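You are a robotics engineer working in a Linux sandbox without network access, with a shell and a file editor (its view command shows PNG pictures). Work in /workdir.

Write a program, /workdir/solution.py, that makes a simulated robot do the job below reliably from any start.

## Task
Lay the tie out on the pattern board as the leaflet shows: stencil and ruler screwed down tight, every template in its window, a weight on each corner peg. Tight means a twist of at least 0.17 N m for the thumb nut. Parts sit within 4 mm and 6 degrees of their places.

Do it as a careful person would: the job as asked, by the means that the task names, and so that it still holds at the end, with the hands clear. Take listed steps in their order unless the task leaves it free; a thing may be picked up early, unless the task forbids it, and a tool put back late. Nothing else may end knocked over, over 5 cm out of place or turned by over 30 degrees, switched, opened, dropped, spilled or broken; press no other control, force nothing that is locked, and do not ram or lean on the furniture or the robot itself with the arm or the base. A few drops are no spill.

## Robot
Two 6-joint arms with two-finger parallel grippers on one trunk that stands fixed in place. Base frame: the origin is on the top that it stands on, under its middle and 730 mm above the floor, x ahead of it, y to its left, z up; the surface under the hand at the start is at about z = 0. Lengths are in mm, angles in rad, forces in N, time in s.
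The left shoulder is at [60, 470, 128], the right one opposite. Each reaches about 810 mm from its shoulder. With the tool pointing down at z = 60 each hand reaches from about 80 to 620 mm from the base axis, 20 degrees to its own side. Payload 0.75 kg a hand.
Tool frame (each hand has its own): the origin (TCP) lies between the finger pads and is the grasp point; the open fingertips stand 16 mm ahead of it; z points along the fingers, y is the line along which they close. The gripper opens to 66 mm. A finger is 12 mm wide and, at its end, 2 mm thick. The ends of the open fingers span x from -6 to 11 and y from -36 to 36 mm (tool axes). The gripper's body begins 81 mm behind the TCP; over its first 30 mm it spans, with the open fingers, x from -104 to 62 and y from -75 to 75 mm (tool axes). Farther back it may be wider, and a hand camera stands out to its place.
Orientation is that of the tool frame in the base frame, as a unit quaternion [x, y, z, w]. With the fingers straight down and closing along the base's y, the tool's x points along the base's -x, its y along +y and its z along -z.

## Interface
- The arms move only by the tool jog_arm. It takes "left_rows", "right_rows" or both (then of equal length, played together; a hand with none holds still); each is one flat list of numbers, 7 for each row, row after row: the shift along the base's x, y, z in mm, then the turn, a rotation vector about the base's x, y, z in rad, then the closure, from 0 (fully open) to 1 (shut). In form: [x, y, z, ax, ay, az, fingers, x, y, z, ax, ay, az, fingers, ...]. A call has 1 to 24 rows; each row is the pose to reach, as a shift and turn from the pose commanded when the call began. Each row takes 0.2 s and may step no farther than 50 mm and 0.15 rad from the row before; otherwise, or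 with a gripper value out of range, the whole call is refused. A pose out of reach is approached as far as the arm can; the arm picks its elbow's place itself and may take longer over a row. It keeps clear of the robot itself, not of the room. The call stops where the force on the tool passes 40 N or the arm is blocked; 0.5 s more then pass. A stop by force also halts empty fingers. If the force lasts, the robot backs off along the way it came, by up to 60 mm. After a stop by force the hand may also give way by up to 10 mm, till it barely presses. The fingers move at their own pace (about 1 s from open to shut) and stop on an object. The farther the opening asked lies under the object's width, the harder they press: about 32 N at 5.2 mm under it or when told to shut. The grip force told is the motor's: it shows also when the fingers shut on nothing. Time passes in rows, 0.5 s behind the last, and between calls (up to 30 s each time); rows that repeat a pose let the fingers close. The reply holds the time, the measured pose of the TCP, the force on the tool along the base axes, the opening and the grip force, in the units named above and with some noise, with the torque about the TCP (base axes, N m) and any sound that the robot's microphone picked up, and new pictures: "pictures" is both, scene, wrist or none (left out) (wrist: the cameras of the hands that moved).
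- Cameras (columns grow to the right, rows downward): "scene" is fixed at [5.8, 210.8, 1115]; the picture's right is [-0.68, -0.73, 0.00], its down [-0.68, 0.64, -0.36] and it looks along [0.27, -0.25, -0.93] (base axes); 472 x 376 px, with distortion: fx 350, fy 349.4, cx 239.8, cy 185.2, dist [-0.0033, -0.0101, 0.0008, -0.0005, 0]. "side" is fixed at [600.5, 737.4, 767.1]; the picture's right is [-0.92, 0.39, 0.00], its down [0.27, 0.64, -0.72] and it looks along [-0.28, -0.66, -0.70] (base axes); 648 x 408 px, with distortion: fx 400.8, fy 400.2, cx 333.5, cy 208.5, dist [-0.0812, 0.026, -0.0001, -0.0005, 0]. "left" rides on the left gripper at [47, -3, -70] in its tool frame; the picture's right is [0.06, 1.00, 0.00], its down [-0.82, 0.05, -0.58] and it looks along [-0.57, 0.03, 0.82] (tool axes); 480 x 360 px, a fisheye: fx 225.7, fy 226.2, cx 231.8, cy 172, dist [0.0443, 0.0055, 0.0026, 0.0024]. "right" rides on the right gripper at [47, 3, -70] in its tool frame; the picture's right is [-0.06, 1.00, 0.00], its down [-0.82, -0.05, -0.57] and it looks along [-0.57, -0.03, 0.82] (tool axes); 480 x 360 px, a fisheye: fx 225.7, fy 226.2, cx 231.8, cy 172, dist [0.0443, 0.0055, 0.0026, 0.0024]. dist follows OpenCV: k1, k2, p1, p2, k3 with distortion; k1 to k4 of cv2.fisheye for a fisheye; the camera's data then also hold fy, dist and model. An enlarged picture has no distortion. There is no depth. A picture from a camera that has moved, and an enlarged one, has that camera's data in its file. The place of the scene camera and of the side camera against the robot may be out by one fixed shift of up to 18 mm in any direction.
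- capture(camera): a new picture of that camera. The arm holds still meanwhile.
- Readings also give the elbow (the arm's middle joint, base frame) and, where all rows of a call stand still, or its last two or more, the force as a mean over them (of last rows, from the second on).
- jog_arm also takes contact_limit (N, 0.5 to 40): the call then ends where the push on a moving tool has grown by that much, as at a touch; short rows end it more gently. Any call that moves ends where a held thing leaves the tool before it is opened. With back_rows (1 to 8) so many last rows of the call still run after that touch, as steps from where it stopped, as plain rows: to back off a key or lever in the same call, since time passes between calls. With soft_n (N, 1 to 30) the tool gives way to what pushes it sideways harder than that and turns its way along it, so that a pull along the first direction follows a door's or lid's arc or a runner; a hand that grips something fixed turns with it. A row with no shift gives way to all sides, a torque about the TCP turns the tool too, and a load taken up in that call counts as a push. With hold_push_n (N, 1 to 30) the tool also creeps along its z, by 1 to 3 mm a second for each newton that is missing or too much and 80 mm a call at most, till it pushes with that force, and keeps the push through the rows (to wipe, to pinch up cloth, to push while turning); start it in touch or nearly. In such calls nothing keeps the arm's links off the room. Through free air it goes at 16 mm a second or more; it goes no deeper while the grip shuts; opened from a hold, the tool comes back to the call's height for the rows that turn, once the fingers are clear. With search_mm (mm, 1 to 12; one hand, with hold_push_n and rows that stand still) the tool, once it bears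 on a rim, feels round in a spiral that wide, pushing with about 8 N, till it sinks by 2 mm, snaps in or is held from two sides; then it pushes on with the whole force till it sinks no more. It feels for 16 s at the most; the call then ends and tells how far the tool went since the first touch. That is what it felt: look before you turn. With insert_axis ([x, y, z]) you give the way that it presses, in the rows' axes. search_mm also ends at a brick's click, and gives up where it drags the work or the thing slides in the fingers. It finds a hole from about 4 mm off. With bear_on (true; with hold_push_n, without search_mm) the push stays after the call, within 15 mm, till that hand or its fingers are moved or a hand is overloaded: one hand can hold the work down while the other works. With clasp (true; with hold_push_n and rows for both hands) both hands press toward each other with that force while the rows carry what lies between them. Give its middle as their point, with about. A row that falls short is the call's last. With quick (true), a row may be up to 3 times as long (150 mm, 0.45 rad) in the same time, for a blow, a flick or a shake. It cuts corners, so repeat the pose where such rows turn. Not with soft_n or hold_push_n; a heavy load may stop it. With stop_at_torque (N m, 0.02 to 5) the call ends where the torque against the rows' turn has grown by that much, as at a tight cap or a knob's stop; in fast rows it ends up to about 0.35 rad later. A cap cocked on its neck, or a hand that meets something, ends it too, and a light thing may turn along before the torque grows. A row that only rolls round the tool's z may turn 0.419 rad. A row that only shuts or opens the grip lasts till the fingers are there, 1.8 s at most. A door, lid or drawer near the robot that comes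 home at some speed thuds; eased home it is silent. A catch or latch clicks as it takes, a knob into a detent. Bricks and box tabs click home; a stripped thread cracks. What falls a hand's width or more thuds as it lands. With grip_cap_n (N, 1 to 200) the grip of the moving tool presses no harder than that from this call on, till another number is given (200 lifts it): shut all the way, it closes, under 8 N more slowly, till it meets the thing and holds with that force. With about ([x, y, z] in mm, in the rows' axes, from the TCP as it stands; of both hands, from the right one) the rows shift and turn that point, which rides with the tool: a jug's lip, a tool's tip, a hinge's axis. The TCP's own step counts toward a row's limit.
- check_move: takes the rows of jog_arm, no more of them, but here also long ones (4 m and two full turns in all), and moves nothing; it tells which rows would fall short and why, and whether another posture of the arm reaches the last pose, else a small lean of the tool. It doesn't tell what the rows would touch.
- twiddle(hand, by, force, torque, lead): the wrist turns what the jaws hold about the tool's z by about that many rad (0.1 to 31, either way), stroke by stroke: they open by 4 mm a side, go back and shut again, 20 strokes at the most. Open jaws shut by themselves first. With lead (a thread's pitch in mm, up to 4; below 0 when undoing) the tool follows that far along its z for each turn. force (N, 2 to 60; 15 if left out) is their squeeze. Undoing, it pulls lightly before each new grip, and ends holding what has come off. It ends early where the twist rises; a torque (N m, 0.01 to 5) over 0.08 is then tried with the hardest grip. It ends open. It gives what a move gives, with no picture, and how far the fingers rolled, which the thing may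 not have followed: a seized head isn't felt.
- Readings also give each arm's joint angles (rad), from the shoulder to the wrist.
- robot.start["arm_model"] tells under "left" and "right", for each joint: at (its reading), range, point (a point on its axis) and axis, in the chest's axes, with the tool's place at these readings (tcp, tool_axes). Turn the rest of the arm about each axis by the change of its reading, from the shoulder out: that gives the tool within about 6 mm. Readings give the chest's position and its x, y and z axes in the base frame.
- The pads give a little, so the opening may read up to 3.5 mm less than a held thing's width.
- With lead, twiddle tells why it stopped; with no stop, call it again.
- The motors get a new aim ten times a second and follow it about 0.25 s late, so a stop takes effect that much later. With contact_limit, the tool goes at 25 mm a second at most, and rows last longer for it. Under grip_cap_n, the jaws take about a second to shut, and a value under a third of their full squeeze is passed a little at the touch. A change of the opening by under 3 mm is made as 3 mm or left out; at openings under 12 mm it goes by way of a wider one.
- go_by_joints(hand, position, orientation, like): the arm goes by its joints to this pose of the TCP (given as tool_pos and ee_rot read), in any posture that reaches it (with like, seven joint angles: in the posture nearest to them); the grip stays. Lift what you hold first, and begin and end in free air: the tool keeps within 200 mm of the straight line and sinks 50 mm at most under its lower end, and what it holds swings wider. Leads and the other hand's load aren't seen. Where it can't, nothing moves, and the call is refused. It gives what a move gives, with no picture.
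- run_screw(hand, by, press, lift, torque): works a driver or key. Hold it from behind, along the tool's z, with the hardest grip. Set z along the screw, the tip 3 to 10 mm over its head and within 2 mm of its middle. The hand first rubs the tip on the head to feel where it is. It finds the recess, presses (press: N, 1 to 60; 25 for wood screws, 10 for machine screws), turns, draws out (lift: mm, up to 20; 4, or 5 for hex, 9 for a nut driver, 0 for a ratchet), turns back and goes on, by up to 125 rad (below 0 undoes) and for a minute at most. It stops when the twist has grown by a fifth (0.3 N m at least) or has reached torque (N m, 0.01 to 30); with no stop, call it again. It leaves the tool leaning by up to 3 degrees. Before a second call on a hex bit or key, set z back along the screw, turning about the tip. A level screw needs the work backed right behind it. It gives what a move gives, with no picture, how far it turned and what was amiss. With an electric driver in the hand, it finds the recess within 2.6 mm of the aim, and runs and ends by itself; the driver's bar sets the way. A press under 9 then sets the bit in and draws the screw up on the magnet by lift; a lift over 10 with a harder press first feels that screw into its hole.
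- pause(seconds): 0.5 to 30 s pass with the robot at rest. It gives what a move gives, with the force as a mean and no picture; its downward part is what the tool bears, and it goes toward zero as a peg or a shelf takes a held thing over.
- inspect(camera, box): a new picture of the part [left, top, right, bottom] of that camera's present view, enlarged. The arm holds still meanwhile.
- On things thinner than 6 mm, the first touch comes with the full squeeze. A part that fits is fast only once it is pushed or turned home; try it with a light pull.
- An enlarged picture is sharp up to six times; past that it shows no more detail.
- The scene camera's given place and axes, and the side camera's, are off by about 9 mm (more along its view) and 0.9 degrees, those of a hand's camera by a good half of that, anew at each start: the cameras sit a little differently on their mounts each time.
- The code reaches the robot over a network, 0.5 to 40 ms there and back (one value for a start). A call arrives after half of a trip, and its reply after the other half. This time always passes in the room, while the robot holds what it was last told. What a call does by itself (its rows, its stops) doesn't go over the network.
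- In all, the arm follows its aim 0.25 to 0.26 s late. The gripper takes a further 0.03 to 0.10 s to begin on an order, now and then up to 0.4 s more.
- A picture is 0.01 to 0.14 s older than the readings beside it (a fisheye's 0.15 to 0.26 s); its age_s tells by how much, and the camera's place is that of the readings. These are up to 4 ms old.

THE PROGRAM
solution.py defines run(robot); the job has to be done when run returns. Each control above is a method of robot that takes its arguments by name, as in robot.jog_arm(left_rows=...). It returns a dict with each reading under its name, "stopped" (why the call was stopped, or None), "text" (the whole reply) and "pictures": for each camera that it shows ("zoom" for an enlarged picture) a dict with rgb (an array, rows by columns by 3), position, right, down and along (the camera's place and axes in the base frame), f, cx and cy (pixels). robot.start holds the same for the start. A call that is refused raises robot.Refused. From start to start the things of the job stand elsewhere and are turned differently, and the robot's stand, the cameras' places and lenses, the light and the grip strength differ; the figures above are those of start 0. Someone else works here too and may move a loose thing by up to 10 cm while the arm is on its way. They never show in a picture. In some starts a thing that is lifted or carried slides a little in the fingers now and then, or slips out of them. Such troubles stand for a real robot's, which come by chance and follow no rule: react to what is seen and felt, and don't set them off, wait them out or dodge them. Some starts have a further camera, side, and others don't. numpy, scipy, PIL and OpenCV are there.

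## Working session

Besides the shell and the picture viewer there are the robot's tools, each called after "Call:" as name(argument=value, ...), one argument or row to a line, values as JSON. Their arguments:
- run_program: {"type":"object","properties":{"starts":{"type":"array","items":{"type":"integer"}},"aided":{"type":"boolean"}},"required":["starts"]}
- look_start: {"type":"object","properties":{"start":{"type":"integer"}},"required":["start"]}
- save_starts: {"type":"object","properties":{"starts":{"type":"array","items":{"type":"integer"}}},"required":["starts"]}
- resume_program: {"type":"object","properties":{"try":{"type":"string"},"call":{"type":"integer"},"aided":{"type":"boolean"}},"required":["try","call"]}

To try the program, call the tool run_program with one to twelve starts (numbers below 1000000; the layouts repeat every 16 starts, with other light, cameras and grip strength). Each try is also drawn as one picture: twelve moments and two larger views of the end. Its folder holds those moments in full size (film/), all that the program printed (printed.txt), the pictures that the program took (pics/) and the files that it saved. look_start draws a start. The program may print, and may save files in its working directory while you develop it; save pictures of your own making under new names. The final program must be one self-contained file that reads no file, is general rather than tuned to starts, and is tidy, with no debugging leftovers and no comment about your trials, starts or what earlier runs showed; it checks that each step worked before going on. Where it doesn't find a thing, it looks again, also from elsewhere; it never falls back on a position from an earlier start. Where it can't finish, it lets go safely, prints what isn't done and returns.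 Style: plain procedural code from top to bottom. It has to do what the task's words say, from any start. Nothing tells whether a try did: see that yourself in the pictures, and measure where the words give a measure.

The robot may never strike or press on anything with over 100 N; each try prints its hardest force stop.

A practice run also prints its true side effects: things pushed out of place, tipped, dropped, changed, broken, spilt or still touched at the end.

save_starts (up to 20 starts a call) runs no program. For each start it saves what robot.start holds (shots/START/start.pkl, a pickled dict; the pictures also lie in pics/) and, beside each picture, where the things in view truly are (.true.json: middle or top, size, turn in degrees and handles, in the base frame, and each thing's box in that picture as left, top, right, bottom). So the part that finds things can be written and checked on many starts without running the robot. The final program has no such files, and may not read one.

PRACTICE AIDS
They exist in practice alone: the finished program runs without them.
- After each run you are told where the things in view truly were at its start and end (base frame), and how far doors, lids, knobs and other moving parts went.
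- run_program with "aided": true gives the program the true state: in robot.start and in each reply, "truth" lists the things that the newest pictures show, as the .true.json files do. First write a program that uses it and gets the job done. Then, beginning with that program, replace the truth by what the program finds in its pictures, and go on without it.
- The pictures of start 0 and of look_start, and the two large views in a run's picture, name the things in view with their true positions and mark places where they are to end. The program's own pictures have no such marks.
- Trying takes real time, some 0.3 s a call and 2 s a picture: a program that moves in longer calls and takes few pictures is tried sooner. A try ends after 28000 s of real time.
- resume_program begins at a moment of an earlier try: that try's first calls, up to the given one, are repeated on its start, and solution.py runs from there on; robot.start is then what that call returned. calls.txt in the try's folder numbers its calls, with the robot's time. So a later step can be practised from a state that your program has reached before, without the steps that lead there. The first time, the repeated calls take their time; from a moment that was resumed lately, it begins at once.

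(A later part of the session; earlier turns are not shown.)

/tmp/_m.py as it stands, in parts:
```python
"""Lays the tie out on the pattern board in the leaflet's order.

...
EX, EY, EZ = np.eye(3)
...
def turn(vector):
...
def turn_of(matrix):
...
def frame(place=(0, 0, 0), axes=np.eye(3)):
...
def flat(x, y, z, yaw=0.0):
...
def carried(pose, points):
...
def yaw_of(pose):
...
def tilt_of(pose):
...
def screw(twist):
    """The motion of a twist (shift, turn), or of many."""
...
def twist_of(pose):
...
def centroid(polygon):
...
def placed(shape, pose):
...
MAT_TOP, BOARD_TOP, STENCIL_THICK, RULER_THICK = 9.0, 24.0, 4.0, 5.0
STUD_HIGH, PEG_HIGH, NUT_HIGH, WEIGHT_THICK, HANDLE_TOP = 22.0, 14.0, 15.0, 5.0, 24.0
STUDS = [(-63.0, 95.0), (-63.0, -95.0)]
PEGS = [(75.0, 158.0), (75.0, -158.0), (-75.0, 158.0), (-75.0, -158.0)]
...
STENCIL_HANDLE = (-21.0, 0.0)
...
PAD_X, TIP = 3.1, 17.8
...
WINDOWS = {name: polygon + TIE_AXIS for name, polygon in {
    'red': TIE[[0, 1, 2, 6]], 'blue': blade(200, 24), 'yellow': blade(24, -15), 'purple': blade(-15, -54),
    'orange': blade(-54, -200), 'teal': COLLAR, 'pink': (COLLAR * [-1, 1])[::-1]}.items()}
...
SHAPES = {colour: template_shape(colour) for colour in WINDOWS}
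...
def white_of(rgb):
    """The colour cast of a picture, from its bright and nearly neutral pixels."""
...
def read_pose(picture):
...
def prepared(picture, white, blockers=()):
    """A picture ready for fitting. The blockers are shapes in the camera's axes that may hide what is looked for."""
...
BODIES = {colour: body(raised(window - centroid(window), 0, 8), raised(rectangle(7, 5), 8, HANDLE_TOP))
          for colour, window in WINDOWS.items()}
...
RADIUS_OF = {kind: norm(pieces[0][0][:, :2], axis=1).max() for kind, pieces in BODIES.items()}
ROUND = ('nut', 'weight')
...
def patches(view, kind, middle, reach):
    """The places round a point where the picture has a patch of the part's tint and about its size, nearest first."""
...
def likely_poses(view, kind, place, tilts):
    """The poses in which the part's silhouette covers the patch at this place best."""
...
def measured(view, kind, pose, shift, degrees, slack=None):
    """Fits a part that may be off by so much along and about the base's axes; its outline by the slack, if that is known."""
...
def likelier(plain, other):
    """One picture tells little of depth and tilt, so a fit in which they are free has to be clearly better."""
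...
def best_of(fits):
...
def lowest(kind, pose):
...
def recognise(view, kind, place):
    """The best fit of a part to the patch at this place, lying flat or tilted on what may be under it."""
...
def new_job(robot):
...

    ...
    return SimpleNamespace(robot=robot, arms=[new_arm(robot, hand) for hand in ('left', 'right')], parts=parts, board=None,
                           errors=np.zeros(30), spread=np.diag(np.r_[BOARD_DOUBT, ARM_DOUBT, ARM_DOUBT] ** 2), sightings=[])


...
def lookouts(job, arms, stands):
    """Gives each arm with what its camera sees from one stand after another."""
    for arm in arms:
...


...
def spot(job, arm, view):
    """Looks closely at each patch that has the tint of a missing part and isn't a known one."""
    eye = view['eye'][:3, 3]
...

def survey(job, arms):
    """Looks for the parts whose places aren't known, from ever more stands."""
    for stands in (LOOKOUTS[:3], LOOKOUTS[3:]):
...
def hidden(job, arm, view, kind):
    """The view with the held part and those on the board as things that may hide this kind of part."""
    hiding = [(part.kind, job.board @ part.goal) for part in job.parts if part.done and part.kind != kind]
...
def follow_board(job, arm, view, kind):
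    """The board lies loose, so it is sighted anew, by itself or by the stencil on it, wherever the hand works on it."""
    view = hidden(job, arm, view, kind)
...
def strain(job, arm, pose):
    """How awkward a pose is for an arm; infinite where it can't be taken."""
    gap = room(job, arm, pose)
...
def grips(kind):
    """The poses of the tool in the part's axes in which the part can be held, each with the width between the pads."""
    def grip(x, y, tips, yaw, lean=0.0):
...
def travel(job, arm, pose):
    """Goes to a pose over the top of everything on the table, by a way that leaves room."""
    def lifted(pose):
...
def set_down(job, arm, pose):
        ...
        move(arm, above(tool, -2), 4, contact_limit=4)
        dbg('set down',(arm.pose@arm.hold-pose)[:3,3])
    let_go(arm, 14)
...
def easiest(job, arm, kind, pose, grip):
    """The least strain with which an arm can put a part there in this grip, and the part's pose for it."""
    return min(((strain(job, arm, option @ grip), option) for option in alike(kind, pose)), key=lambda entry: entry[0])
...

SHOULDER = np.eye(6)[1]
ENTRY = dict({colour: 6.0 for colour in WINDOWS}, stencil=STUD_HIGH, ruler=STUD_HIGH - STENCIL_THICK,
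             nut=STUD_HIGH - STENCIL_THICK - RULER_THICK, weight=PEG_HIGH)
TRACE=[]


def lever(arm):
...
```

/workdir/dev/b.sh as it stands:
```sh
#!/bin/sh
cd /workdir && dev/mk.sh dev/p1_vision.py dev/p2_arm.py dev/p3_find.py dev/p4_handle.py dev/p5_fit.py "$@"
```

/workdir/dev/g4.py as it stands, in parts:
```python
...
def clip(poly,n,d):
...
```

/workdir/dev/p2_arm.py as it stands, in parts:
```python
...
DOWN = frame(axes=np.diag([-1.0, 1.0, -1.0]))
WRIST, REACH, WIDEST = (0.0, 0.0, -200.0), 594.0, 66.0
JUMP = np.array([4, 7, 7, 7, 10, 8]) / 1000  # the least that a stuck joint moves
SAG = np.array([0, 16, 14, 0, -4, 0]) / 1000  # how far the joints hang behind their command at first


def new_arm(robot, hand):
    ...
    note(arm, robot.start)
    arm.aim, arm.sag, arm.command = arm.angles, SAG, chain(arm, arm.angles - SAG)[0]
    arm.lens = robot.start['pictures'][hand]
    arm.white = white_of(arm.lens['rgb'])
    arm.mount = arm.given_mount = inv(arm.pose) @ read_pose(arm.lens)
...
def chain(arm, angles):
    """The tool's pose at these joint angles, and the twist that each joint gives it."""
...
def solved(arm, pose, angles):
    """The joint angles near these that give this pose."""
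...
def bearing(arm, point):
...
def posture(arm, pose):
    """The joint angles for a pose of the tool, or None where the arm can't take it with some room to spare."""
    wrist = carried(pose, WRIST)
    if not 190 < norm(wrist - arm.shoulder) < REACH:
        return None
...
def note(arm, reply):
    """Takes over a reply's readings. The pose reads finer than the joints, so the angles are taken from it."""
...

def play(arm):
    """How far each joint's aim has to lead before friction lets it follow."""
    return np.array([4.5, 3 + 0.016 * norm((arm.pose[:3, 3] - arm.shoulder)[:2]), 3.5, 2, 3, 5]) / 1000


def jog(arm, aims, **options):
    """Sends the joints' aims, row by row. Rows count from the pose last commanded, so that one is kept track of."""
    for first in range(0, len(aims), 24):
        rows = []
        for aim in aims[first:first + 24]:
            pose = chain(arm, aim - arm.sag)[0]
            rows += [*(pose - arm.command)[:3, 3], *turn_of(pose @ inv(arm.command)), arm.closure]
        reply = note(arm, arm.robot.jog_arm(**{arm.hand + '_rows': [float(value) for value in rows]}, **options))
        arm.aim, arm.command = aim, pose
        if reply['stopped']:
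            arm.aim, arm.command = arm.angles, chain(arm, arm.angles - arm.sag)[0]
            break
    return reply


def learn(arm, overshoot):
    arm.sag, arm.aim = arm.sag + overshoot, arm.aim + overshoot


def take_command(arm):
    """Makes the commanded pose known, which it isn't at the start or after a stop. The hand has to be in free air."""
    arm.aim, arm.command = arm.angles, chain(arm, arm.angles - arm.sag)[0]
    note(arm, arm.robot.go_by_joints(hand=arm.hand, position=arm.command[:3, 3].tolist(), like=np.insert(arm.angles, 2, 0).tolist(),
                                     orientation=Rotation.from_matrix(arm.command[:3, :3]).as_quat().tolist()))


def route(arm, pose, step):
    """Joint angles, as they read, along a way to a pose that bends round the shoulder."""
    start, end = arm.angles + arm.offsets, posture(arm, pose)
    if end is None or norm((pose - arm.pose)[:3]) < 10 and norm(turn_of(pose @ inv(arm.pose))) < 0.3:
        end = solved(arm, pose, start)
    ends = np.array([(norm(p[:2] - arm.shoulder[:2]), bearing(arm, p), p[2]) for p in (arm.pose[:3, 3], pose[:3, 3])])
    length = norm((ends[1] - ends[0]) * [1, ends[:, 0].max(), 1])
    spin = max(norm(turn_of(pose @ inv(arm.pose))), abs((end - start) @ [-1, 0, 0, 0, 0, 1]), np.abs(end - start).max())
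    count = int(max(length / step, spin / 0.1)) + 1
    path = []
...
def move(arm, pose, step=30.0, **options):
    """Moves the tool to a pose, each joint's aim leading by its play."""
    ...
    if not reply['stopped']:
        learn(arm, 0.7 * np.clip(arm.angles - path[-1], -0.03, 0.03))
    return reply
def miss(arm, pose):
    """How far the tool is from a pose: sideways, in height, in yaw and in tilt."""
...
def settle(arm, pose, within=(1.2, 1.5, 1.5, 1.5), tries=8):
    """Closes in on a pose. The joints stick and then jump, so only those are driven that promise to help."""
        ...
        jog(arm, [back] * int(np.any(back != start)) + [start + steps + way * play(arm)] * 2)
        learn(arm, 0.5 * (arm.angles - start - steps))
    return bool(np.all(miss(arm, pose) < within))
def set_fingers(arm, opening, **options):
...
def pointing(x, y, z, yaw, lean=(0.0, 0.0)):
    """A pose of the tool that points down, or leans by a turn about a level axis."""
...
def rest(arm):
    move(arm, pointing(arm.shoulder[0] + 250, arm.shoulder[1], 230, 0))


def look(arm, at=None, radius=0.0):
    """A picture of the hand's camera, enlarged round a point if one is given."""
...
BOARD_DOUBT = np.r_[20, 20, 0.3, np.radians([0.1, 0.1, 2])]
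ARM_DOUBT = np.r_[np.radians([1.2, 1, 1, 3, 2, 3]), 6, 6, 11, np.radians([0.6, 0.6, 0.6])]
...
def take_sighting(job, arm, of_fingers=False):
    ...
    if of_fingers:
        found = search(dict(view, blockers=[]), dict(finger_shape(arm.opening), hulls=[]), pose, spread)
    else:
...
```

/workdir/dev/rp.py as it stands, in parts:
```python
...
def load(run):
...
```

```bash
cd /workdir && cp dev/p4_handle.py dev/old2_p4.py && cp dev/p5_fit.py dev/old_p5.py && python3 - <<'E'
s=open('dev/p2_arm.py').read()
s=s.replace("""SAG = np.array([0, 16, 14, 0, -4, 0]) / 1000  # how far the joints hang behind their command at first
""","""SHOULDER = np.eye(6)[1]


class Dropped(Exception):
    \"\"\"The held part has left the fingers.\"\"\"
""")
s=s.replace("""    arm.aim, arm.sag, arm.command = arm.angles, SAG, chain(arm, arm.angles - SAG)[0]
    arm.lens = robot.start['pictures'][hand]
""","""    arm.sag, arm.lens = np.array([0, 13, 10, 0, 0, 0]) / 1000, robot.start['pictures'][hand]
    guess_command(arm)
""")
s=s.replace("if not 190 < norm","if not 160 < norm")
old=s[s.index("def play(arm"):s.index("def route(")]
new='''def play(arm):
    """How far each joint's aim has to lead before friction lets it follow."""
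    return np.array([5, 8.5 + 7 * arm.angles[1], 7, 2, 2, 5.5]) / 1000


def command_for(arm, aim):
    """The pose to command so that the joints, which sag under the arm's weight, come to this aim."""
    return chain(arm, aim - arm.sag - SHOULDER * 0.014 * aim[1])[0]


def guess_command(arm):
    arm.aim, arm.command, arm.adrift = arm.angles, command_for(arm, arm.angles), True


def fix_command(arm):
    """Makes the commanded pose known again after the start or a stop. The hand has to be in free air."""
    if arm.adrift:
        guess_command(arm)
        orientation = Rotation.from_matrix(arm.command[:3, :3]).as_quat().tolist()
        note(arm, arm.robot.go_by_joints(hand=arm.hand, position=arm.command[:3, 3].tolist(), orientation=orientation,
                                         like=np.insert(arm.angles, 2, 0).tolist()))
        arm.adrift = False


def jog(arm, aims, **options):
    """Sends the joints' aims, row by row. Rows count from the pose last commanded, so that one is kept track of."""
    for first in range(0, len(aims), 24):
        rows = []
        for aim in aims[first:first + 24]:
            pose = command_for(arm, aim)
            rows += [*(pose - arm.command)[:3, 3], *turn_of(pose @ inv(arm.command)), arm.closure]
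        reply = note(arm, arm.robot.jog_arm(**{arm.hand + '_rows': [float(value) for value in rows]}, **options))
        arm.aim, arm.command = aim, pose
        if reply['stopped']:
            guess_command(arm)
            break
    if arm.held and (arm.opening < 3 or 'left the tool' in (reply['stopped'] or '')):
        raise Dropped
    return reply


def learn(arm, overshoot):
    arm.sag, arm.aim = arm.sag + overshoot, arm.aim + overshoot


'''
s=s.replace(old,new)
s=s.replace("learn(arm, 0.7 * np.clip(arm.angles - path[-1], -0.03, 0.03))","learn(arm, 0.4 * np.clip(arm.angles - path[-1], -0.02, 0.02))")
s=s.replace("learn(arm, 0.5 * (arm.angles - start - steps))","learn(arm, 0.4 * np.clip(arm.angles - start - steps, -0.02, 0.02))")
s=s.replace("""    move(arm, pointing(arm.shoulder[0] + 250, arm.shoulder[1], 230, 0))
""","""    move(arm, pointing(arm.shoulder[0] + 250, arm.shoulder[1], 230, 0))
    fix_command(arm)
""")
open('dev/p2_arm.py','w').write(s)
E
cat > dev/p4_handle.py <<'E'

# ---------------------------------------------------------------- the job and the search for its parts

LOOKOUTS = ((300, 250, 0.0), (440, 250, 0.0), (140, 250, 0.0), (300, 40, -1.0), (420, 430, 1.0), (270, 470, 2.4), (170, 100, 1.5))


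def new_job(robot):
    def part(kind, x, y, z):
        return SimpleNamespace(kind=kind, goal=flat(x, y, z), pose=None, done=False)

    parts = [part('stencil', 0, 0, 0), part('ruler', STUDS[0][0], 0, STENCIL_THICK)]
    parts += [part('nut', *at, STENCIL_THICK + RULER_THICK) for at in STUDS]
    parts += [part(colour, *centroid(WINDOWS[colour]), 0) for colour in ('blue', 'red', 'orange', 'purple', 'yellow', 'teal', 'pink')]
    parts += [part('weight', *at, 0) for at in PEGS]
    return SimpleNamespace(robot=robot, arms=[new_arm(robot, hand) for hand in ('left', 'right')], parts=parts, board=None,
                           errors=np.zeros(30), spread=np.diag(np.r_[BOARD_DOUBT, ARM_DOUBT, ARM_DOUBT] ** 2), sightings=[])


def above(pose, height):
    return frame(EZ * height) @ pose


def rise(arm, level):
    if arm.pose[2, 3] < level - 4:
        move(arm, above(arm.pose, level - arm.pose[2, 3]), 15)


def arm_beside(job, pose):
    return job.arms[int(pose[1, 3] < 0)]


def make_way(job, arm):
    for other in job.arms:
        if other is not arm and other.side * other.pose[1, 3] < 400:
            rise(other, 130)
            rest(other)


def lookouts(job, arms, stands):
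    """Gives each arm with what its camera sees from one stand after another."""
    for arm in arms:
        make_way(job, arm)
        rise(arm, 130)
        for x, y, yaw in stands:
            move(arm, pointing(x, arm.side * y, 230, arm.side * yaw))
            set_fingers(arm, WIDEST)
            yield arm, look(arm)


def board_in(view):
    fits = [measured(view, 'board', pose, 15, (1, 1, 5), 15) for place in patches(view, 'board', np.array([400, 0, BOARD_TOP]), 400)
            for pose in likely_poses(view, 'board', place, [0])[:2]]
    best = best_of(fits)
    dbg('board in',best['share'],best['count'],best['merit'])
    return flat(*best['pose'][:2, 3], BOARD_TOP, yaw_of(best['pose'])) if best['count'] > 60 else None


def find_board(job):
    picture = job.robot.capture(camera='scene')['pictures']['scene']
    job.board = board_in(dict(prepared(picture, white_of(picture['rgb'])), eye=read_pose(picture)))
    views = lookouts(job, job.arms, LOOKOUTS[:4])
    while job.board is None and (outlook := next(views, None)):
        job.board = board_in(outlook[1])
    job.first_board = job.board
    return job.board is not None


def convincing(found):
    return found['share'] > 0.6 and found['count'] > 45 and found['merit'] > 0.3


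def close_up(arm, kind, place, margin):
    return look(arm) if RADIUS_OF[kind] > 100 else look(arm, place, RADIUS_OF[kind] + margin)


def levelled(kind, pose):
    """The pose of a round part, spun about its axis so that its y is level."""
    return pose @ flat(0, 0, 0, np.arctan2(pose[2, 1], pose[2, 0])) if kind in ROUND else pose


def spot(job, arm, view):
    """Looks closely at each patch that has the tint of a missing part and isn't a known one."""
    eye = view['eye'][:3, 3]
    for kind in sorted({part.kind for part in job.parts if part.pose is None}):
        kin = [part for part in job.parts if part.kind == kind]
        for place in patches(view, kind, np.r_[eye[:2], 14.0], 330):
            if np.all(np.abs(carried(inv(job.board), place)[:2]) < (110, 190)):
                place = eye + (place - eye) * (eye[2] - BOARD_TOP - 14) / (eye[2] - place[2])
            missing = [part for part in kin if part.pose is None]
            if missing and all(norm((place - part.pose[:3, 3])[:2]) > 20 for part in kin if part.pose is not None):
                found = recognise(view if RADIUS_OF[kind] > 100 else close_up(arm, kind, place, 20), kind, place)
                dbg('spot',kind,place,found['share'],found['count'],found['merit'],np.degrees(tilt_of(found['pose'])),found['pose'][:3,3])
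                missing[0].pose = levelled(kind, found['pose']) if convincing(found) else None


def survey(job, arms):
    """Looks for the parts whose places aren't known, from ever more stands."""
    for stands in (LOOKOUTS[:3], LOOKOUTS[3:]):
        views = lookouts(job, arms, stands)
        while any(part.pose is None for part in job.parts) and (outlook := next(views, None)):
            spot(job, *outlook)


def seek(job, arm, part):
    """Looks for a part that was last known under the hand: from right above first, then from elsewhere."""
    part.pose = None
    for level in (130, 210):
        if part.pose is None and posture(arm, above(arm.pose, level - arm.pose[2, 3])) is not None:
            rise(arm, level)
            set_fingers(arm, WIDEST)
            spot(job, arm, look(arm))
    survey(job, sorted(job.arms, key=lambda other: other is not arm))


def hidden(job, arm, view, kind):
    """The view with the held part and those on the board as things that may hide this kind of part."""
    hiding = [(part.kind, job.board @ part.goal) for part in job.parts if part.done and part.kind != kind]
    hiding += [('board', job.board)] * (kind != 'board')
    hiding += [(arm.held.kind, arm.pose @ arm.hold)] if arm.held else []
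    return dict(view, blockers=view['blockers'] + [placed(SHAPES[name], inv(view['eye']) @ pose) for name, pose in hiding])


def follow_board(job, arm, view, kind):
    """The board lies loose, so it is sighted anew, by itself or by the stencil on it, wherever the hand works on it."""
    view = hidden(job, arm, view, kind)
    for shift, degrees, slack in ((1.5, 0.5, 3), (6, 2.5, None), (25, 6, None)):
        found = measured(view, kind, job.board, (shift, shift, 0.5), (0.15, 0.15, degrees), slack)
        dbg('sighted',kind,found['share'],found['count'],(inv(job.board)@found['pose'])[:3,3],np.degrees(turn_of(inv(job.board)@found['pose'])))
        if found['share'] > 0.55 and found['count'] > 25 + 2 * shift:
            job.board = flat(*found['pose'][:2, 3], BOARD_TOP, yaw_of(found['pose']))
            return found['pose']
    return job.board


# ---------------------------------------------------------------- choosing grips

HAND = np.array([(x, y, z) for x in np.linspace(-104, 62, 6) for y in np.linspace(-75, 75, 5) for z in (-81, -170)] + [(70, 0, -60)])
QUARTERS, TWELFTHS = np.arange(4) * np.pi / 2, np.arange(12) * np.pi / 6


def nearness(job, points, but=None):
    """How near each point is to the nearest known part, seen from above."""
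    return np.min([norm((points - part.pose[:3, 3])[:, :2], axis=1) - RADIUS_OF[part.kind]
                   for part in job.parts if part.pose is not None and part is not but] + [np.full(len(points), 999)], 0)


def room(job, arm, pose):
    """How far the hand and what it holds stay from what is on the table, the arm's foot, the trunk and the leaflet."""
    points = carried(pose, HAND)
    over_board_ = np.all(np.abs(carried(inv(job.board), points)[:, :2]) < (130, 210), 1)
    gap = (points[:, 2] - np.where(over_board_, 56, np.where(nearness(job, points) < 20, 40, 18))).min()
    if arm.held:
        points = np.vstack([points, carried(pose @ arm.hold, BODIES[arm.held.kind][0][0])])
    x, y, z = carried(inv(job.board), points).T
    return min(gap, norm((points - arm.shoulder)[:, :2], axis=1).min() - 85, norm(points[:, :2], axis=1).min() - 55,
               np.maximum(140 + 0.5 * z - x, np.abs(y) - 220).min())


def strain(job, arm, pose):
    """How awkward a pose is for an arm; infinite where it can't be taken."""
    gap = room(job, arm, pose)
    angles = posture(arm, pose) if gap > 0 else None
    if angles is None:
        return np.inf
    stretch = norm(carried(pose, WRIST) - arm.shoulder)
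    return (max(0, (stretch - 555) / 30, (230 - stretch) / 50) ** 2 + max(0, 1 - gap / 30) + (angles[5] / 2.4) ** 4
            + (tilt_of(pose @ DOWN) / 0.35) ** 2)


def grips(kind, tilt=0.0):
    """The poses of the tool in the part's axes in which the part can be held, each with the width between the pads."""
    def grip(x, y, z, yaw, lean=0.0, depth=5.0):
        return pointing(x, y, z, yaw) @ frame(axes=turn(EY * lean)) @ frame((-PAD_X, 0, depth - TIP))

    leans = (0, 0.2, -0.2, 0.38, -0.38)
    if kind in WINDOWS:
        return [(grip(0, 0, 15.5, yaw, lean, 5 - 4 * abs(lean)), width) for yaw, width in zip(QUARTERS, (10, 14) * 2) for lean in leans]
    if kind == 'stencil':
        return [(grip(*STENCIL_HANDLE, 13, yaw, lean, 5 - 4 * abs(lean)), 32) for yaw in QUARTERS[::2] for lean in leans]
    if kind == 'ruler':
        return [(grip(0, 0, 3, yaw), 45) for yaw in QUARTERS[1::2]]
    if kind == 'weight':
        return [(grip(0, 0, 4.5, yaw), 50) for yaw in TWELFTHS]
    if tilt < 0.3:
        return [(grip(0, 0, 9, yaw, lean), 24.7) for yaw in TWELFTHS for lean in leans]
    return [(frame(EZ * 10, turn(EY * (tilt - lean))) @ grip(0, 0, 0, yaw, depth=4), 24.7)
            for yaw in QUARTERS[::2] for lean in (0.65, 0.55, 0.45, 0.3, 0.15, 0)]


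def cheapest(options):
    return min(options, key=lambda option: option[0], default=(np.inf, None, None, None))


def easiest(job, arm, kind, pose, grip):
    """The least strain with which an arm can put a part there in this grip, and the part's pose for it."""
    options = [flat(*pose[:3, 3], yaw) @ frame(axes=pose[:3, :3]) for yaw in (TWELFTHS if kind in ROUND else [0])]
    return cheapest((strain(job, arm, option @ grip), option) for option in options)


def taking(job, arm, part, pose, grip, width):
    """How awkward it is to take a part in a grip, neighbours beside the fingers and failed tries counted in."""
    tool = pose @ grip
    fingers = carried(tool, [(PAD_X, side * (width / 2 + 12), TIP) for side in (-1, 1)])
    crowding = np.clip(1 - nearness(job, fingers, part).min() / 12, 0, 2) * (part.kind in ROUND)
    repeats = sum(norm((tool - failed)[:3, 3]) < 15 and abs(tool[:3, 1] @ failed[:3, 1]) > 0.8 for failed in job.failed)
    return strain(job, arm, tool) / 2 + crowding + 0.7 * repeats


def best_grip(job, arms, part, pose, goal):
    """The cost, arm, grip and width with which a part is best brought from one pose to another."""
    options, endings = [], {}
    for arm in arms:
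        for number, (grip, width) in enumerate(grips(part.kind)):
            key = (arm.hand, round(grip[2, 0], 2) if part.kind in ROUND else number)
            if key not in endings:
                endings[key] = easiest(job, arm, part.kind, goal, grip)[0]
            if endings[key] < np.inf:
                options.append((endings[key] + taking(job, arm, part, pose, grip, width), arm, grip, width))
    return cheapest(options)


def free_spot(job, part, spots):
    """The first of these places that has room for a part, or else the roomiest."""
    gaps = np.minimum(nearness(job, np.array(spots, float), part), RADIUS_OF[part.kind] + 30)
    return spots[gaps.argmax()]


# ---------------------------------------------------------------- picking up and setting down

def travel(job, arm, pose):
    """Goes to a pose over the top of everything on the table, by a way that leaves room."""
    def lifted(pose):
        low = lowest(arm.held.kind, pose @ arm.hold) if arm.held else pose[2, 3] - TIP - 10
        return above(pose, max(0, 64 - low))

    if norm((pose - arm.pose)[:2, 3]) > 12 or max(miss(arm, pose)[2:]) > 10:
        rise(arm, lifted(arm.pose)[2, 3])
        fix_command(arm)
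        end = lifted(pose)
        if min(room(job, arm, chain(arm, angles + arm.offsets)[0]) for angles in route(arm, end, 30)) < 0:
            hub = (330, arm.side * 250, max(arm.pose[2, 3], end[2, 3]))
            move(arm, frame(hub, arm.pose[:3, :3]))
            move(arm, frame(hub, end[:3, :3]))
        move(arm, end)
    if miss(arm, pose)[1] > 4:
        move(arm, pose, 15)


def measure_hold(arm):
    """Sees where the held part is in the hand, in which it may have slid. Tells whether it was made out."""
    kind, pose = arm.held.kind, arm.pose @ arm.hold
    view = close_up(arm, kind, carried(pose, EZ * 5), 8)
    found = likelier(measured(view, kind, pose, (1.5, 1.5, 0.1), (0.1, 0.1, 1.5), 2.5), measured(view, kind, pose, 3, 5))
    dbg('hold',found['share'],found['count'],found['merit'],(inv(pose)@found['pose'])[:3,3],np.degrees(turn_of(inv(pose)@found['pose'])))
    if found['share'] > 0.5:
        arm.hold = inv(arm.pose) @ found['pose']
    return found['share'] > 0.5


def locate(job, arm, part):
    """Measures a part from close by. Tells whether it still lies about as it did; if it is gone, it is sought."""
    before = part.pose
    place = carried(before, EZ * (10 if part.kind == 'nut' else 5))
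    found = recognise(close_up(arm, part.kind, place, 15), part.kind, place)
    dbg('locate',part.kind,found['share'],found['count'],found['merit'],found['pose'][:3,3],(found['pose']-before)[:3,3],np.degrees(tilt_of(found['pose'])))
    if not convincing(found):
        seek(job, arm, part)
        return False
    spins = TWELFTHS if part.kind in ROUND else [0, np.pi] if part.kind == 'ruler' else [0]
    poses = [levelled(part.kind, found['pose']) @ flat(0, 0, 0, spin) for spin in spins]
    change, part.pose = cheapest((norm(turn_of(pose @ inv(before))), pose) for pose in poses)
    if change > 0.45:
        part.pose = poses[0]
    return change <= 0.45


def pick(job, arm, part, grip, width):
    """Takes a part in a grip and lifts it. Tells whether the hand has it."""
    make_way(job, arm)
    travel(job, arm, above(part.pose @ grip, 55))
    set_fingers(arm, width + 18, grip_cap_n=200)
    if not locate(job, arm, part) or strain(job, arm, part.pose @ grip) == np.inf:
        return False
    tool = part.pose @ grip
    settle(arm, tool @ frame(-EZ * 20), (2, 3, 2, 2.5), 4)
    move(arm, tool, 7, contact_limit=6)
    settle(arm, tool, (1.5, 1.2, 1.5, 1.5), 6)
    dbg('at grip',miss(arm,tool))
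    if max(miss(arm, tool)[:2]) < 3.5:
        set_fingers(arm, 0)
    dbg('closed',arm.opening,miss(arm,tool))
    if not -3 < arm.opening - width < 2:
        job.failed.append(tool)
        set_fingers(arm, width + 18)
        move(arm, arm.pose @ frame(-EZ * 25), 8)
        return False
    left_over = twist_of(inv(arm.pose) @ tool) * [1, 0, 1, 0, 1, 0]
    arm.held, arm.hold = part, screw(left_over) @ inv(grip)
    move(arm, above(arm.pose, 25), 8)
    return True


def ease(arm):
    """Takes the push off whatever the tool bears on."""
    jog(arm, [arm.angles - SHOULDER * play(arm) / 2] * 2)


def let_go(arm, spare):
    ease(arm)
    arm.held.pose, arm.held = levelled(arm.held.kind, arm.pose @ arm.hold), None
    set_fingers(arm, arm.opening + spare)
    move(arm, arm.pose @ frame(-EZ * 22), 7)


def set_down(job, arm, pose):
    travel(job, arm, above(pose @ inv(arm.hold), 14))
    measure_hold(arm)
    tool = pose @ inv(arm.hold)
    settle(arm, above(tool, 6), (2, 2, 3, 2), 2)
    move(arm, above(tool, -2), 4, contact_limit=4)
    dbg('set down',(arm.pose@arm.hold-pose)[:3,3])
    let_go(arm, 14)
E
cat > dev/p5_fit.py <<'E'


# ---------------------------------------------------------------- fitting parts

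ENTRY = dict({colour: 6.0 for colour in WINDOWS}, stencil=STUD_HIGH, ruler=STUD_HIGH - STENCIL_THICK,
             nut=STUD_HIGH - STENCIL_THICK - RULER_THICK, weight=PEG_HIGH)
RELAYS = [(140, 0, 0), (130, 70, 0), (130, -70, 0), (100, 0, 0)]
ROLL, TIGHT = 2.7, 0.2


def lever(arm):
    return norm((arm.pose[:3, 3] - arm.shoulder)[:2])


def press(arm, depth):
    """Lowers the tool by the shoulder alone, which disturbs its place least, till it is that deep or bears on something."""
    level, aim = arm.pose[2, 3] - depth, arm.angles + SHOULDER * play(arm)
    for _ in range(9):
        aim = aim + SHOULDER * 3 / lever(arm)
        reply = jog(arm, [aim])
        if arm.pose[2, 3] < level or reply['stopped'] or reply[arm.hand + '_ft_force'][2] > 5:
            break


def insert(job, arm, part):
    """Brings the held part over its place and taps till it sinks in, then lets go. Tells whether it did."""
    entry, inlay = ENTRY[part.kind], part.kind in WINDOWS
    goal = easiest(job, arm, part.kind, job.board @ part.goal, inv(arm.hold))[1]
    seat, random = inv(job.board) @ goal, np.random.default_rng(len(job.failed))
    within = (1.5, 1.5, 4, 1.5) if part.kind == 'weight' else (0.6, 1.3, 4 if part.kind == 'nut' else 0.4, 1.2)
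    travel(job, arm, above(goal @ inv(arm.hold), entry + 12))

    def offset():
        return (arm.pose @ arm.hold - goal)[:3, 3]

    for tap in range(15):
        if tap % 3 == 0:
            view = look(arm)
            measure_hold(arm)
            goal = follow_board(job, arm, view, 'stencil' if inlay else 'board') @ seat
        aside = frame(np.r_[random.normal(size=2) * 0.5 * (tap > 1), entry])
        angles = solved(arm, aside @ goal @ inv(arm.hold), arm.angles + arm.offsets)
        start = chain(arm, angles - SHOULDER * (4.5 if inlay else 2.5) / lever(arm))[0]
        n=len(LOG)  # dev
        move(arm, start, 6)
        settle(arm, start, within)
        n=len(LOG)-n; s0=np.r_[offset(),np.degrees(turn_of(inv(goal)@arm.pose@arm.hold))]  # dev
        press(arm, offset()[2] - (0.5 if inlay else entry - 3))
        dbg('tap',n,s0,offset())
        if offset()[2] < (1.2 if inlay else entry - 2.8):
            break
        move(arm, above(arm.pose, entry + 4 - offset()[2]), 6)
    else:
        return False
    if not inlay:
        move(arm, frame([*offset()[:2], 6 if part.kind == 'nut' else -2]) @ goal @ inv(arm.hold), 4)
        dbg('down',offset())
    let_go(arm, 6 if part.kind == 'ruler' else 10)
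    return True


def roll(arm, to, step, **options):
    """Turns the last joint alone, so that the tool stays in its place."""
    count = int(abs(to - arm.aim[5]) / step) + 1
    return jog(arm, [np.r_[arm.aim[:5], angle] for angle in np.linspace(arm.aim[5], to, count + 1)[1:]], **options)


def sight_nut(job, arm, part):
    """Measures a nut on its stud; the board is taken to have gone along with it."""
    view = look(arm, carried(part.pose, EZ * NUT_HIGH), 22)
    for shift, slack in ((1.5, 3), (4, None)):
        found = measured(view, 'nut', part.pose, (shift, shift, 1.5), (0.1, 0.1, 9), slack)
        dbg('  nut',found['share'],(found['pose']-job.board@part.goal)[:3,3],[(t['centre'],t['yaw'],t['tilt']) for t in TRUTH.get('now',[]) if t['name']=='thumb nut' and norm((t['centre']-part.pose[:3,3])[:2])<30])
        if found['share'] > 0.7:
            part.pose = flat(*found['pose'][:3, 3])
            job.board = frame((part.pose - job.board @ part.goal)[:3, 3] * [1, 1, 0]) @ job.board
            return True
    return False


def screw_down(job, arm, part):
    """Runs a nut down its stud stroke by stroke, then tightens it with the hardest grip. Tells whether it is tight."""
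    level, width = (job.board @ part.goal)[2, 3] + 4 + TIP, 38
    part.pose = flat(*part.pose[:3, 3])
    seated, confirmed = False, 0
    for stroke in range(26):
        start = ROLL - 0.8 * (stroke % 3) * seated
        if stroke == 0 or arm.adrift and not seated:
            rise(arm, level + 30)
            travel(job, arm, pointing(*part.pose[:2, 3], level + 30, bearing(arm, part.pose[:3, 3]) + start))
            fix_command(arm)
        set_fingers(arm, width)
        roll(arm, start, 0.4)
        if not sight_nut(job, arm, part):
            return False
        tool = pointing(*part.pose[:2, 3], level, yaw_of(arm.pose @ DOWN))
        if miss(arm, tool)[1] > 9:
            move(arm, tool, 6)
        n=len(LOG)  # dev
        settle(arm, tool, (1.0, 1.5, 9, 1.2))
        set_fingers(arm, 0, grip_cap_n=200 if seated else 9)
        dbg('  shut',len(LOG)-n,arm.opening,(arm.pose-tool)[:3,3],miss(arm,tool)[3])
        if seated:
            reply = roll(arm, arm.aim[5] - 0.4, 0.03, stop_at_torque=TIGHT)
        else:
            reply = roll(arm, -ROLL, 0.4, stop_at_torque=0.1)
        dbg('stroke',seated,(arm.pose-tool)[:3,3],miss(arm,tool)[3],arm.angles[5],arm.opening,reply[arm.hand+'_wrist_torque'][2],reply[arm.hand+'_ft_force'],(reply['stopped'] or '')[:50],reply.get('sound') or '')
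        twisted = 'torque' in (reply['stopped'] or '')
        confirmed += seated and twisted
        seated = twisted or seated and reply[arm.hand + '_wrist_torque'][2] > 0.1
        ease(arm)
        set_fingers(arm, width)
        if confirmed == 2:
            break
    rise(arm, level + 25)
    return confirmed == 2


def in_place(job, arm, part):
    """Tells whether the hand's camera sees the part lie in its place."""
    view = look(arm)
    close = view if RADIUS_OF[part.kind] > 100 else close_up(arm, part.kind, carried(job.board @ part.goal, EZ * 5), 12)
    goal = follow_board(job, arm, view, 'stencil' if part.kind in WINDOWS else 'board') @ part.goal
    close = hidden(job, arm, close, part.kind)
    seated = measured(close, part.kind, goal, (0.8, 0.8, 0.1), (0.1, 0.1, 1), 2)
    found = likelier(seated, measured(close, part.kind, goal, 2, 4, 3))
    off = inv(goal) @ found['pose']
    dbg('verify',part.kind,found is seated,seated['merit'],found['share'],found['count'],found['merit'],off[:3,3],np.degrees(turn_of(off)))
    return found['share'] > 0.6 and norm(off[:3, 3]) < 3 and tilt_of(off) < 0.05


def verify(job, arm, part):
    """Checks a part's place from where the hand is, and if that fails from other sides."""
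    rise(arm, 105)
    place = (job.board @ part.goal)[:3, 3]
    way = bearing(arm, place)
    stands = [pointing(*(place - turn(EZ * way) @ EX * 25)[:2], 110, way + spin) for spin in (0, 1.4, -1.4)]
    part.done = in_place(job, arm, part)
    for stand in stands:
        if not part.done and strain(job, arm, stand) < np.inf:
            travel(job, arm, stand)
            part.done = in_place(job, arm, part)
    if part.done:
        part.pose = job.board @ part.goal
    else:
        seek(job, arm, part)


def stand_up(job, part):
    """Takes a fallen nut with the hand leaning one way, and sets it down with the hand leaning the other way."""
    tilt = tilt_of(part.pose)
    cost, arm, grip, width = cheapest((taking(job, arm, part, part.pose, grip, width) + 8 * max(0.6, tilt_of(grip @ DOWN)), arm, grip, width)
                                      for arm in job.arms for grip, width in grips('nut', tilt))
    dbg('STAND UP',arm.hand,cost,np.degrees(tilt),np.degrees(tilt_of(part.pose@grip@DOWN)))
    if cost < np.inf and pick(job, arm, part, grip, width):
        place = free_spot(job, part, [carried(job.board, (x, arm.side * y, MAT_TOP - BOARD_TOP)) for x, y in ((0, 290), (-50, 340), (60, 260))])
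        left = max(0, tilt_of(grip @ DOWN) - 0.68)
        pose = frame(place, turn(-EY * left))
        set_down(job, arm, easiest(job, arm, 'nut', above(pose, MAT_TOP - lowest('nut', pose)), inv(arm.hold))[1])
        seek(job, arm, part)


def bring(job, part):
    """One step toward a part's place: stands it up, hands it over by way of the table, or fits it."""
    goal = job.board @ part.goal
    if part.kind == 'nut' and tilt_of(part.pose) > 0.3:
        return stand_up(job, part)
    takers = [arm_beside(job, goal)] if part.kind == 'nut' else job.arms
    plan, relay = best_grip(job, takers, part, part.pose, goal), None
    if plan[0] > 3.5:
        place = free_spot(job, part, RELAYS)
        for stop in [flat(*place, yaw) for yaw in np.arange(1 if part.kind in ROUND else 8) * np.pi / 4]:
            first = best_grip(job, job.arms, part, part.pose, stop)
            cost = first[0] + best_grip(job, takers, part, stop, goal)[0] + 2 * (relay is None and plan[0] < 5)
            if cost < plan[0]:
                plan, relay = (cost, *first[1:]), stop
    cost, arm, grip, width = plan
    dbg('INSTALL',part.kind,arm and arm.hand,cost,relay is not None,width,arm and np.degrees(tilt_of(grip@DOWN)))
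    if cost == np.inf:
        part.pose = None
    elif pick(job, arm, part, grip, width):
        if relay is not None:
            set_down(job, arm, easiest(job, arm, part.kind, relay, inv(arm.hold))[1])
        elif not insert(job, arm, part):
            job.failed.append(part.pose @ grip)
            set_down(job, arm, part.pose)
        elif part.kind != 'nut' or screw_down(job, arm, part):
            verify(job, arm, part)


def install(job, part):
    """Brings the nearest part of the right kind to this place, with several tries. Tells whether it is there."""
    for _ in range(10):
        kin = [other for other in job.parts if other.kind == part.kind and not other.done]
        if all(other.pose is None for other in kin):
            survey(job, job.arms)
        _, nearest = cheapest((norm((other.pose - job.board @ part.goal)[:3, 3]), other) for other in kin if other.pose is not None)[:2]
        if nearest is None:
            return False
        part.pose, nearest.pose = nearest.pose, part.pose
        try:
            bring(job, part)
        except Dropped:
            arm = next(arm for arm in job.arms if arm.held)
            dbg('DROPPED',part.kind,arm.pose[:3,3])
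            arm.held = None
            seek(job, arm, part)
        if part.done:
            return True
    return False
E
python3 - <<'E'
s=open('/workdir/dev/p4_handle.py').read()
s=s.replace("ARM_DOUBT, ARM_DOUBT] ** 2), sightings=[])","ARM_DOUBT, ARM_DOUBT] ** 2),\n                           sightings=[], failed=[])")
open('/workdir/dev/p4_handle.py','w').write(s)
E
cat > dev/t50.py <<'E'
# offline plan feasibility on all layouts
import sys,json,glob; sys.path.insert(0,'/workdir/dev')
from rp import *
from numpy.linalg import inv,norm
M=build(*ALL); M.dbg=lambda *a:None
KIND={'tie stencil':['stencil'],'guide ruler':['ruler'],'knot template':['red'],'upper blade template':['blue'],'middle blade template':['yellow'],'lower blade template':['purple'],'tip template':['orange'],'collar template':['teal','pink'],'pattern weight':['weight'],'thumb nut':['nut']}
def centre(kind):
    c=np.vstack([c for c,f in M.BODIES[kind]]); lo,hi=c.min(0),c.max(0)
    if kind=='stencil': hi[2]=24
    lo[2]=0; return (lo+hi)/2
class R: pass
for s in map(int,sys.argv[1:]):
    r=R(); r.start=pickle.load(open('/workdir/shots/%d/start.pkl'%s,'rb')); job=M.new_job(r)
    T={}
    for f in glob.glob('/workdir/shots/%d/pics/*.true.json'%s):
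        t=json.load(open(f)); t=t if isinstance(t,list) else t['things']
        for x in t: T[x['name'],tuple(x['centre'])]=x
    for x in T.values():
        if x['name']=='pattern board': job.board=M.flat(*x['centre'][:2],24,np.radians(x['yaw']+90)); continue
        if x['name'] not in KIND: continue
        p=[p for p in job.parts if p.kind in KIND[x['name']] and p.pose is None][0]
        p.pose=M.flat(*x['centre'],np.radians(x['yaw']+90))@M.frame(-centre(p.kind))
    out=[]; t0=time.time()
    def pick(job,arm,part,grip,width): arm.held=part; arm.hold=inv(grip); out.append('%s:%s%d'%(part.kind[:3],arm.hand[0],round(np.degrees(M.tilt_of(grip@M.DOWN))))+'(%.1f'%M.strain(job,arm,part.pose@grip)); return True
    def set_down(job,arm,pose): out[-1]+='>R%.1f)'%M.strain(job,arm,pose@inv(arm.hold)); arm.held.pose=pose; arm.held=None
    def insert(job,arm,part): out[-1]+='>%.1f)'%M.easiest(job,arm,part.kind,job.board@part.goal,inv(arm.hold))[0]; arm.held=None; return True
    def verify(job,arm,part): part.done=True; part.pose=job.board@part.goal
    M.pick,M.set_down,M.insert,M.verify,M.screw_down,M.survey=pick,set_down,insert,verify,lambda *a:True,lambda *a:None
    for p in job.parts:
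        if not M.install(job,p): out.append('FAIL '+p.kind)
    print(s,' '.join(out),'%.0fs'%(time.time()-t0),flush=True)
E
(python3 dev/t50.py 0 1 2 3 4 5 6 7 > /tmp/a.txt 2>&1 & python3 dev/t50.py 8 9 10 11 12 13 14 15 > /tmp/b.txt 2>&1; wait); cat /tmp/a.txt /tmp/b.txt
```

```text
0 ste:l11(0.3>0.5) rul:l0(0.0>0.1) nut:l22(1.9>1.2) nut:l11(0.5>R0.4) nut:r0(0.5>0.0) blu:r0(0.2>R0.5) blu:l11(1.0>0.4) red:r0(0.0>R0.5) red:l0(0.5>0.0) ora:r0(0.0>0.0) pur:r0(0.0>0.3) yel:r0(0.1>R0.5) yel:l11(0.4>1.8) tea:r0(0.0>R0.5) tea:l0(0.5>0.5) pin:r0(0.0>R0.5) pin:l0(0.5>0.0) wei:l0(0.0>0.0) wei:r0(0.0>0.7) wei:r0(0.0>R0.5) wei:l0(0.5>0.0) wei:r0(0.0>0.0) 11s
1 ste:l11(0.8>0.5) rul:l0(0.0>0.2) nut:l0(0.3>0.0) nut:l0(0.0>R0.5) nut:r0(0.5>0.0) blu:r22(1.9>R1.8) blu:l11(1.0>0.4) red:r0(0.0>R0.5) red:l0(0.5>0.0) ora:r11(0.3>0.3) pur:r0(0.0>0.3) yel:r0(0.0>R0.5) yel:r11(1.0>0.8) tea:r0(0.0>R0.5) tea:l0(0.5>0.5) pin:r0(0.0>R0.5) pin:l0(0.5>0.0) wei:l0(0.0>0.0) wei:r0(0.0>0.7) wei:r0(0.0>R0.5) wei:l0(0.5>0.0) wei:r0(0.0>0.0) 11s
2 ste:l11(0.3>0.5) rul:l0(0.0>0.1) nut:l11(0.6>0.3) nut:l11(1.3>R0.4) nut:r0(0.5>0.0) blu:r22(1.4>2.4) red:r0(0.0>R0.5) red:l0(0.5>0.0) ora:r11(0.4>0.3) pur:r0(0.0>0.3) yel:r0(0.0>R0.5) yel:l11(0.4>1.8) tea:r0(0.0>R0.5) tea:l0(0.5>0.5) pin:r0(0.0>R0.5) pin:l0(0.5>0.0) wei:l0(0.0>0.0) wei:r0(0.0>0.7) wei:r0(0.0>R0.5) wei:l0(0.5>0.0) wei:r0(0.0>0.0) 10s
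3 ste:l11(0.8>1.0) rul:l0(0.0>0.7) nut:l0(0.0>0.0) nut:l0(0.0>R0.5) nut:r0(0.5>0.0) blu:r22(1.2>1.3) red:r0(0.0>R0.5) red:l0(0.5>0.0) ora:r22(1.2>1.3) pur:r0(0.0>0.0) yel:r0(0.0>R0.5) yel:r22(1.8>1.3) tea:r0(0.0>R0.5) tea:l11(1.0>0.3) pin:r22(1.2>2.6) wei:l0(0.0>0.0) wei:r0(0.0>0.7) wei:r0(0.0>R0.5) wei:l0(0.5>0.0) wei:r0(0.1>0.0) 8s
4 ste:l11(0.3>0.9) rul:l0(0.0>0.1) nut:l0(0.0>0.0) nut:l11(0.3>R0.4) nut:r0(0.5>0.0) blu:r22(1.6>2.4) red:r0(0.0>R0.5) red:l0(0.5>0.0) ora:r0(0.0>0.0) pur:r0(0.0>0.3) yel:r11(0.3>0.8) tea:r11(0.4>R0.4) tea:l11(0.4>1.1) pin:r0(0.0>R0.5) pin:l0(0.5>0.0) wei:l0(0.0>0.0) wei:r0(0.0>0.7) wei:r0(0.0>R0.5) wei:l0(0.5>0.0) wei:r0(0.0>0.0) 8s
5 ste:l0(0.6>0.6) rul:l0(0.0>0.0) nut:l0(0.0>0.0) nut:l11(0.4>R0.5) nut:r0(0.5>0.0) blu:r22(1.3>2.8) red:r0(0.0>R0.5) red:l0(0.5>0.0) ora:r0(0.1>0.0) pur:r0(0.0>0.5) yel:r11(0.7>1.0) tea:r0(0.0>R0.5) tea:l0(0.5>0.2) pin:r22(1.3>2.0) wei:l0(0.0>0.0) wei:r0(0.0>0.7) wei:r0(0.0>R0.5) wei:l0(0.5>0.0) wei:r0(0.0>0.0) 6s
6 ste:l11(0.4>0.5) rul:l0(0.0>0.1) nut:l0(0.0>0.0) nut:l11(0.3>R0.4) nut:r0(0.5>0.0) blu:r0(0.8>R0.5) blu:l0(0.5>0.8) red:r0(0.0>R0.5) red:l0(0.5>0.0) ora:r0(0.0>0.0) pur:r0(0.0>0.3) yel:r11(0.3>0.8) tea:r0(0.0>R0.5) tea:l0(0.5>0.5) pin:r0(0.0>R0.5) pin:l0(0.5>0.0) wei:l0(0.0>0.0) wei:r0(0.0>0.7) wei:r0(0.0>R0.5) wei:l0(0.5>0.0) wei:r0(0.0>0.0) 9s
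7 ste:l0(0.5>0.0) rul:l0(0.0>0.0) nut:l0(0.0>0.0) nut:l11(0.4>R0.4) nut:r0(0.5>0.0) blu:r0(0.6>R0.5) blu:l0(0.7>0.0) red:r0(0.0>R0.5) red:l0(0.5>0.0) ora:r11(0.3>0.4) pur:r11(0.3>0.8) yel:r22(1.6>1.7) tea:r11(0.6>R0.4) tea:l0(0.7>0.0) pin:r0(0.0>R0.5) pin:l0(0.5>0.0) wei:l0(0.0>0.0) wei:r0(0.0>0.8) wei:r0(0.0>R0.5) wei:l0(0.5>0.0) wei:r0(0.0>0.0) 9s
8 ste:l11(0.8>0.6) rul:l0(0.0>0.3) nut:l0(0.0>0.0) nut:l11(0.3>R0.4) nut:r0(0.5>0.0) blu:r22(1.3>1.6) red:r0(0.0>R0.5) red:l0(0.5>0.0) ora:r0(0.0>0.0) pur:r0(0.0>0.5) yel:r0(0.1>R0.5) yel:l11(0.4>2.0) tea:r0(0.0>R0.5) tea:l11(1.0>0.3) pin:r0(0.0>R0.5) pin:l0(0.5>0.0) wei:l0(0.0>0.0) wei:r0(0.0>0.7) wei:r0(0.0>R0.5) wei:l0(0.5>0.0) wei:r0(0.0>0.0) 9s
9 ste:l0(0.0>0.9) rul:l0(0.0>0.0) nut:l11(0.3>0.3) nut:l11(1.4>R0.4) nut:r0(0.5>0.0) blu:r22(1.3>2.3) red:r0(0.0>R0.5) red:l0(0.5>0.0) ora:r0(0.0>R0.5) ora:r22(1.8>1.3) pur:r11(0.4>0.4) yel:r22(1.3>1.3) tea:r0(0.0>R0.5) tea:l0(0.5>0.1) pin:r0(0.0>R0.5) pin:l0(0.5>0.0) wei:l0(0.0>0.0) wei:r0(0.0>0.7) wei:r0(0.0>R0.5) wei:l0(0.5>0.0) wei:r0(0.0>0.0) 10s
10 ste:l11(0.4>0.5) rul:l0(0.0>0.2) nut:l0(0.0>0.0) nut:l0(0.0>R0.5) nut:r0(0.5>0.0) blu:r22(1.3>1.3) red:r0(0.0>R0.5) red:l0(0.7>0.0) ora:r22(1.3>1.3) pur:r0(0.0>0.2) yel:r11(0.4>0.7) tea:r0(0.0>R0.5) tea:l11(1.0>0.3) pin:r0(0.0>R0.5) pin:l0(0.5>0.0) wei:l0(0.0>0.0) wei:r0(0.0>0.0) wei:r0(0.0>R0.5) wei:l0(0.5>0.0) wei:r0(0.0>0.0) 8s
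11 ste:l11(0.3>0.9) rul:l0(0.0>0.1) nut:l0(0.0>0.0) nut:l0(0.0>R0.5) nut:r0(0.5>0.0) blu:r22(1.3>1.5) red:r0(0.0>R0.5) red:l0(0.5>0.0) ora:r0(0.6>0.0) pur:r0(0.0>0.4) yel:r0(0.0>R0.5) yel:r11(1.0>1.0) tea:r0(0.0>R0.5) tea:l0(0.5>0.6) pin:r0(0.0>R0.5) pin:l0(0.5>0.0) wei:l0(0.0>0.0) wei:r0(0.0>0.7) wei:r0(0.0>R0.5) wei:l0(0.5>0.0) wei:r0(0.0>0.0) 9s
12 ste:l11(1.8>0.4) rul:l0(0.0>0.1) nut:l0(0.0>0.0) nut:l11(0.3>R0.4) nut:r0(0.5>0.0) blu:r0(0.5>R0.5) blu:l11(1.0>0.4) red:r0(0.0>R0.5) red:l0(0.5>0.0) ora:r0(0.0>R0.5) ora:r22(1.8>1.3) pur:r11(0.4>0.4) yel:r11(0.3>1.5) tea:r0(0.0>R0.5) tea:l0(0.5>0.5) pin:r0(0.0>R0.5) pin:l0(0.5>0.0) wei:l0(0.0>0.0) wei:r0(0.0>0.7) wei:r0(0.0>R0.5) wei:l0(0.5>0.0) wei:r0(0.0>0.0) 10s
13 ste:l11(0.3>0.9) rul:r0(0.0>0.0) nut:l0(0.0>0.0) nut:l0(0.0>R0.5) nut:r0(0.5>0.0) blu:r0(0.3>R0.5) blu:l0(0.5>0.6) red:r0(0.0>R0.5) red:l0(0.5>0.0) ora:r0(0.0>R0.5) ora:r22(1.8>1.3) pur:r0(0.0>0.4) yel:r11(0.3>1.0) tea:r0(0.0>R0.5) tea:l0(0.5>0.4) pin:r0(0.0>R0.5) pin:l0(0.5>0.0) wei:l0(0.0>0.0) wei:r0(0.0>0.8) wei:r0(0.0>R0.5) wei:l0(0.5>0.0) wei:r0(0.0>0.0) 11s
14 ste:l0(0.4>0.1) rul:l0(0.0>0.0) nut:l0(0.7>0.0) nut:l22(1.7>R1.9) nut:r0(0.5>0.0) blu:r0(0.0>R0.5) blu:l0(0.5>0.0) red:r0(0.0>R0.5) red:l0(0.7>0.0) ora:r0(0.2>0.1) pur:r11(0.4>0.5) yel:r22(1.2>1.8) tea:r0(0.0>R0.5) tea:l0(0.7>0.0) pin:r0(0.0>R0.5) pin:l0(0.5>0.0) wei:l0(0.0>0.0) wei:r0(0.0>0.7) wei:r0(0.0>R0.5) wei:l0(0.5>0.0) wei:r0(0.0>0.0) 9s
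15 ste:l0(0.3>0.3) rul:l0(0.0>0.0) nut:l0(0.0>0.0) nut:l11(0.3>R0.4) nut:r0(0.5>0.0) blu:r22(1.3>2.6) red:r0(0.0>R0.5) red:l0(0.5>0.0) ora:r0(0.0>0.1) pur:r0(0.0>R0.5) pur:r11(1.0>0.5) yel:r22(1.3>1.3) tea:r0(0.0>R0.5) tea:l0(0.5>0.1) pin:r0(0.0>R0.5) pin:l0(0.5>0.0) wei:l0(0.0>0.0) wei:r0(0.0>0.8) wei:r0(0.0>R0.5) wei:l0(0.5>0.0) wei:r0(0.0>0.0) 10s
```

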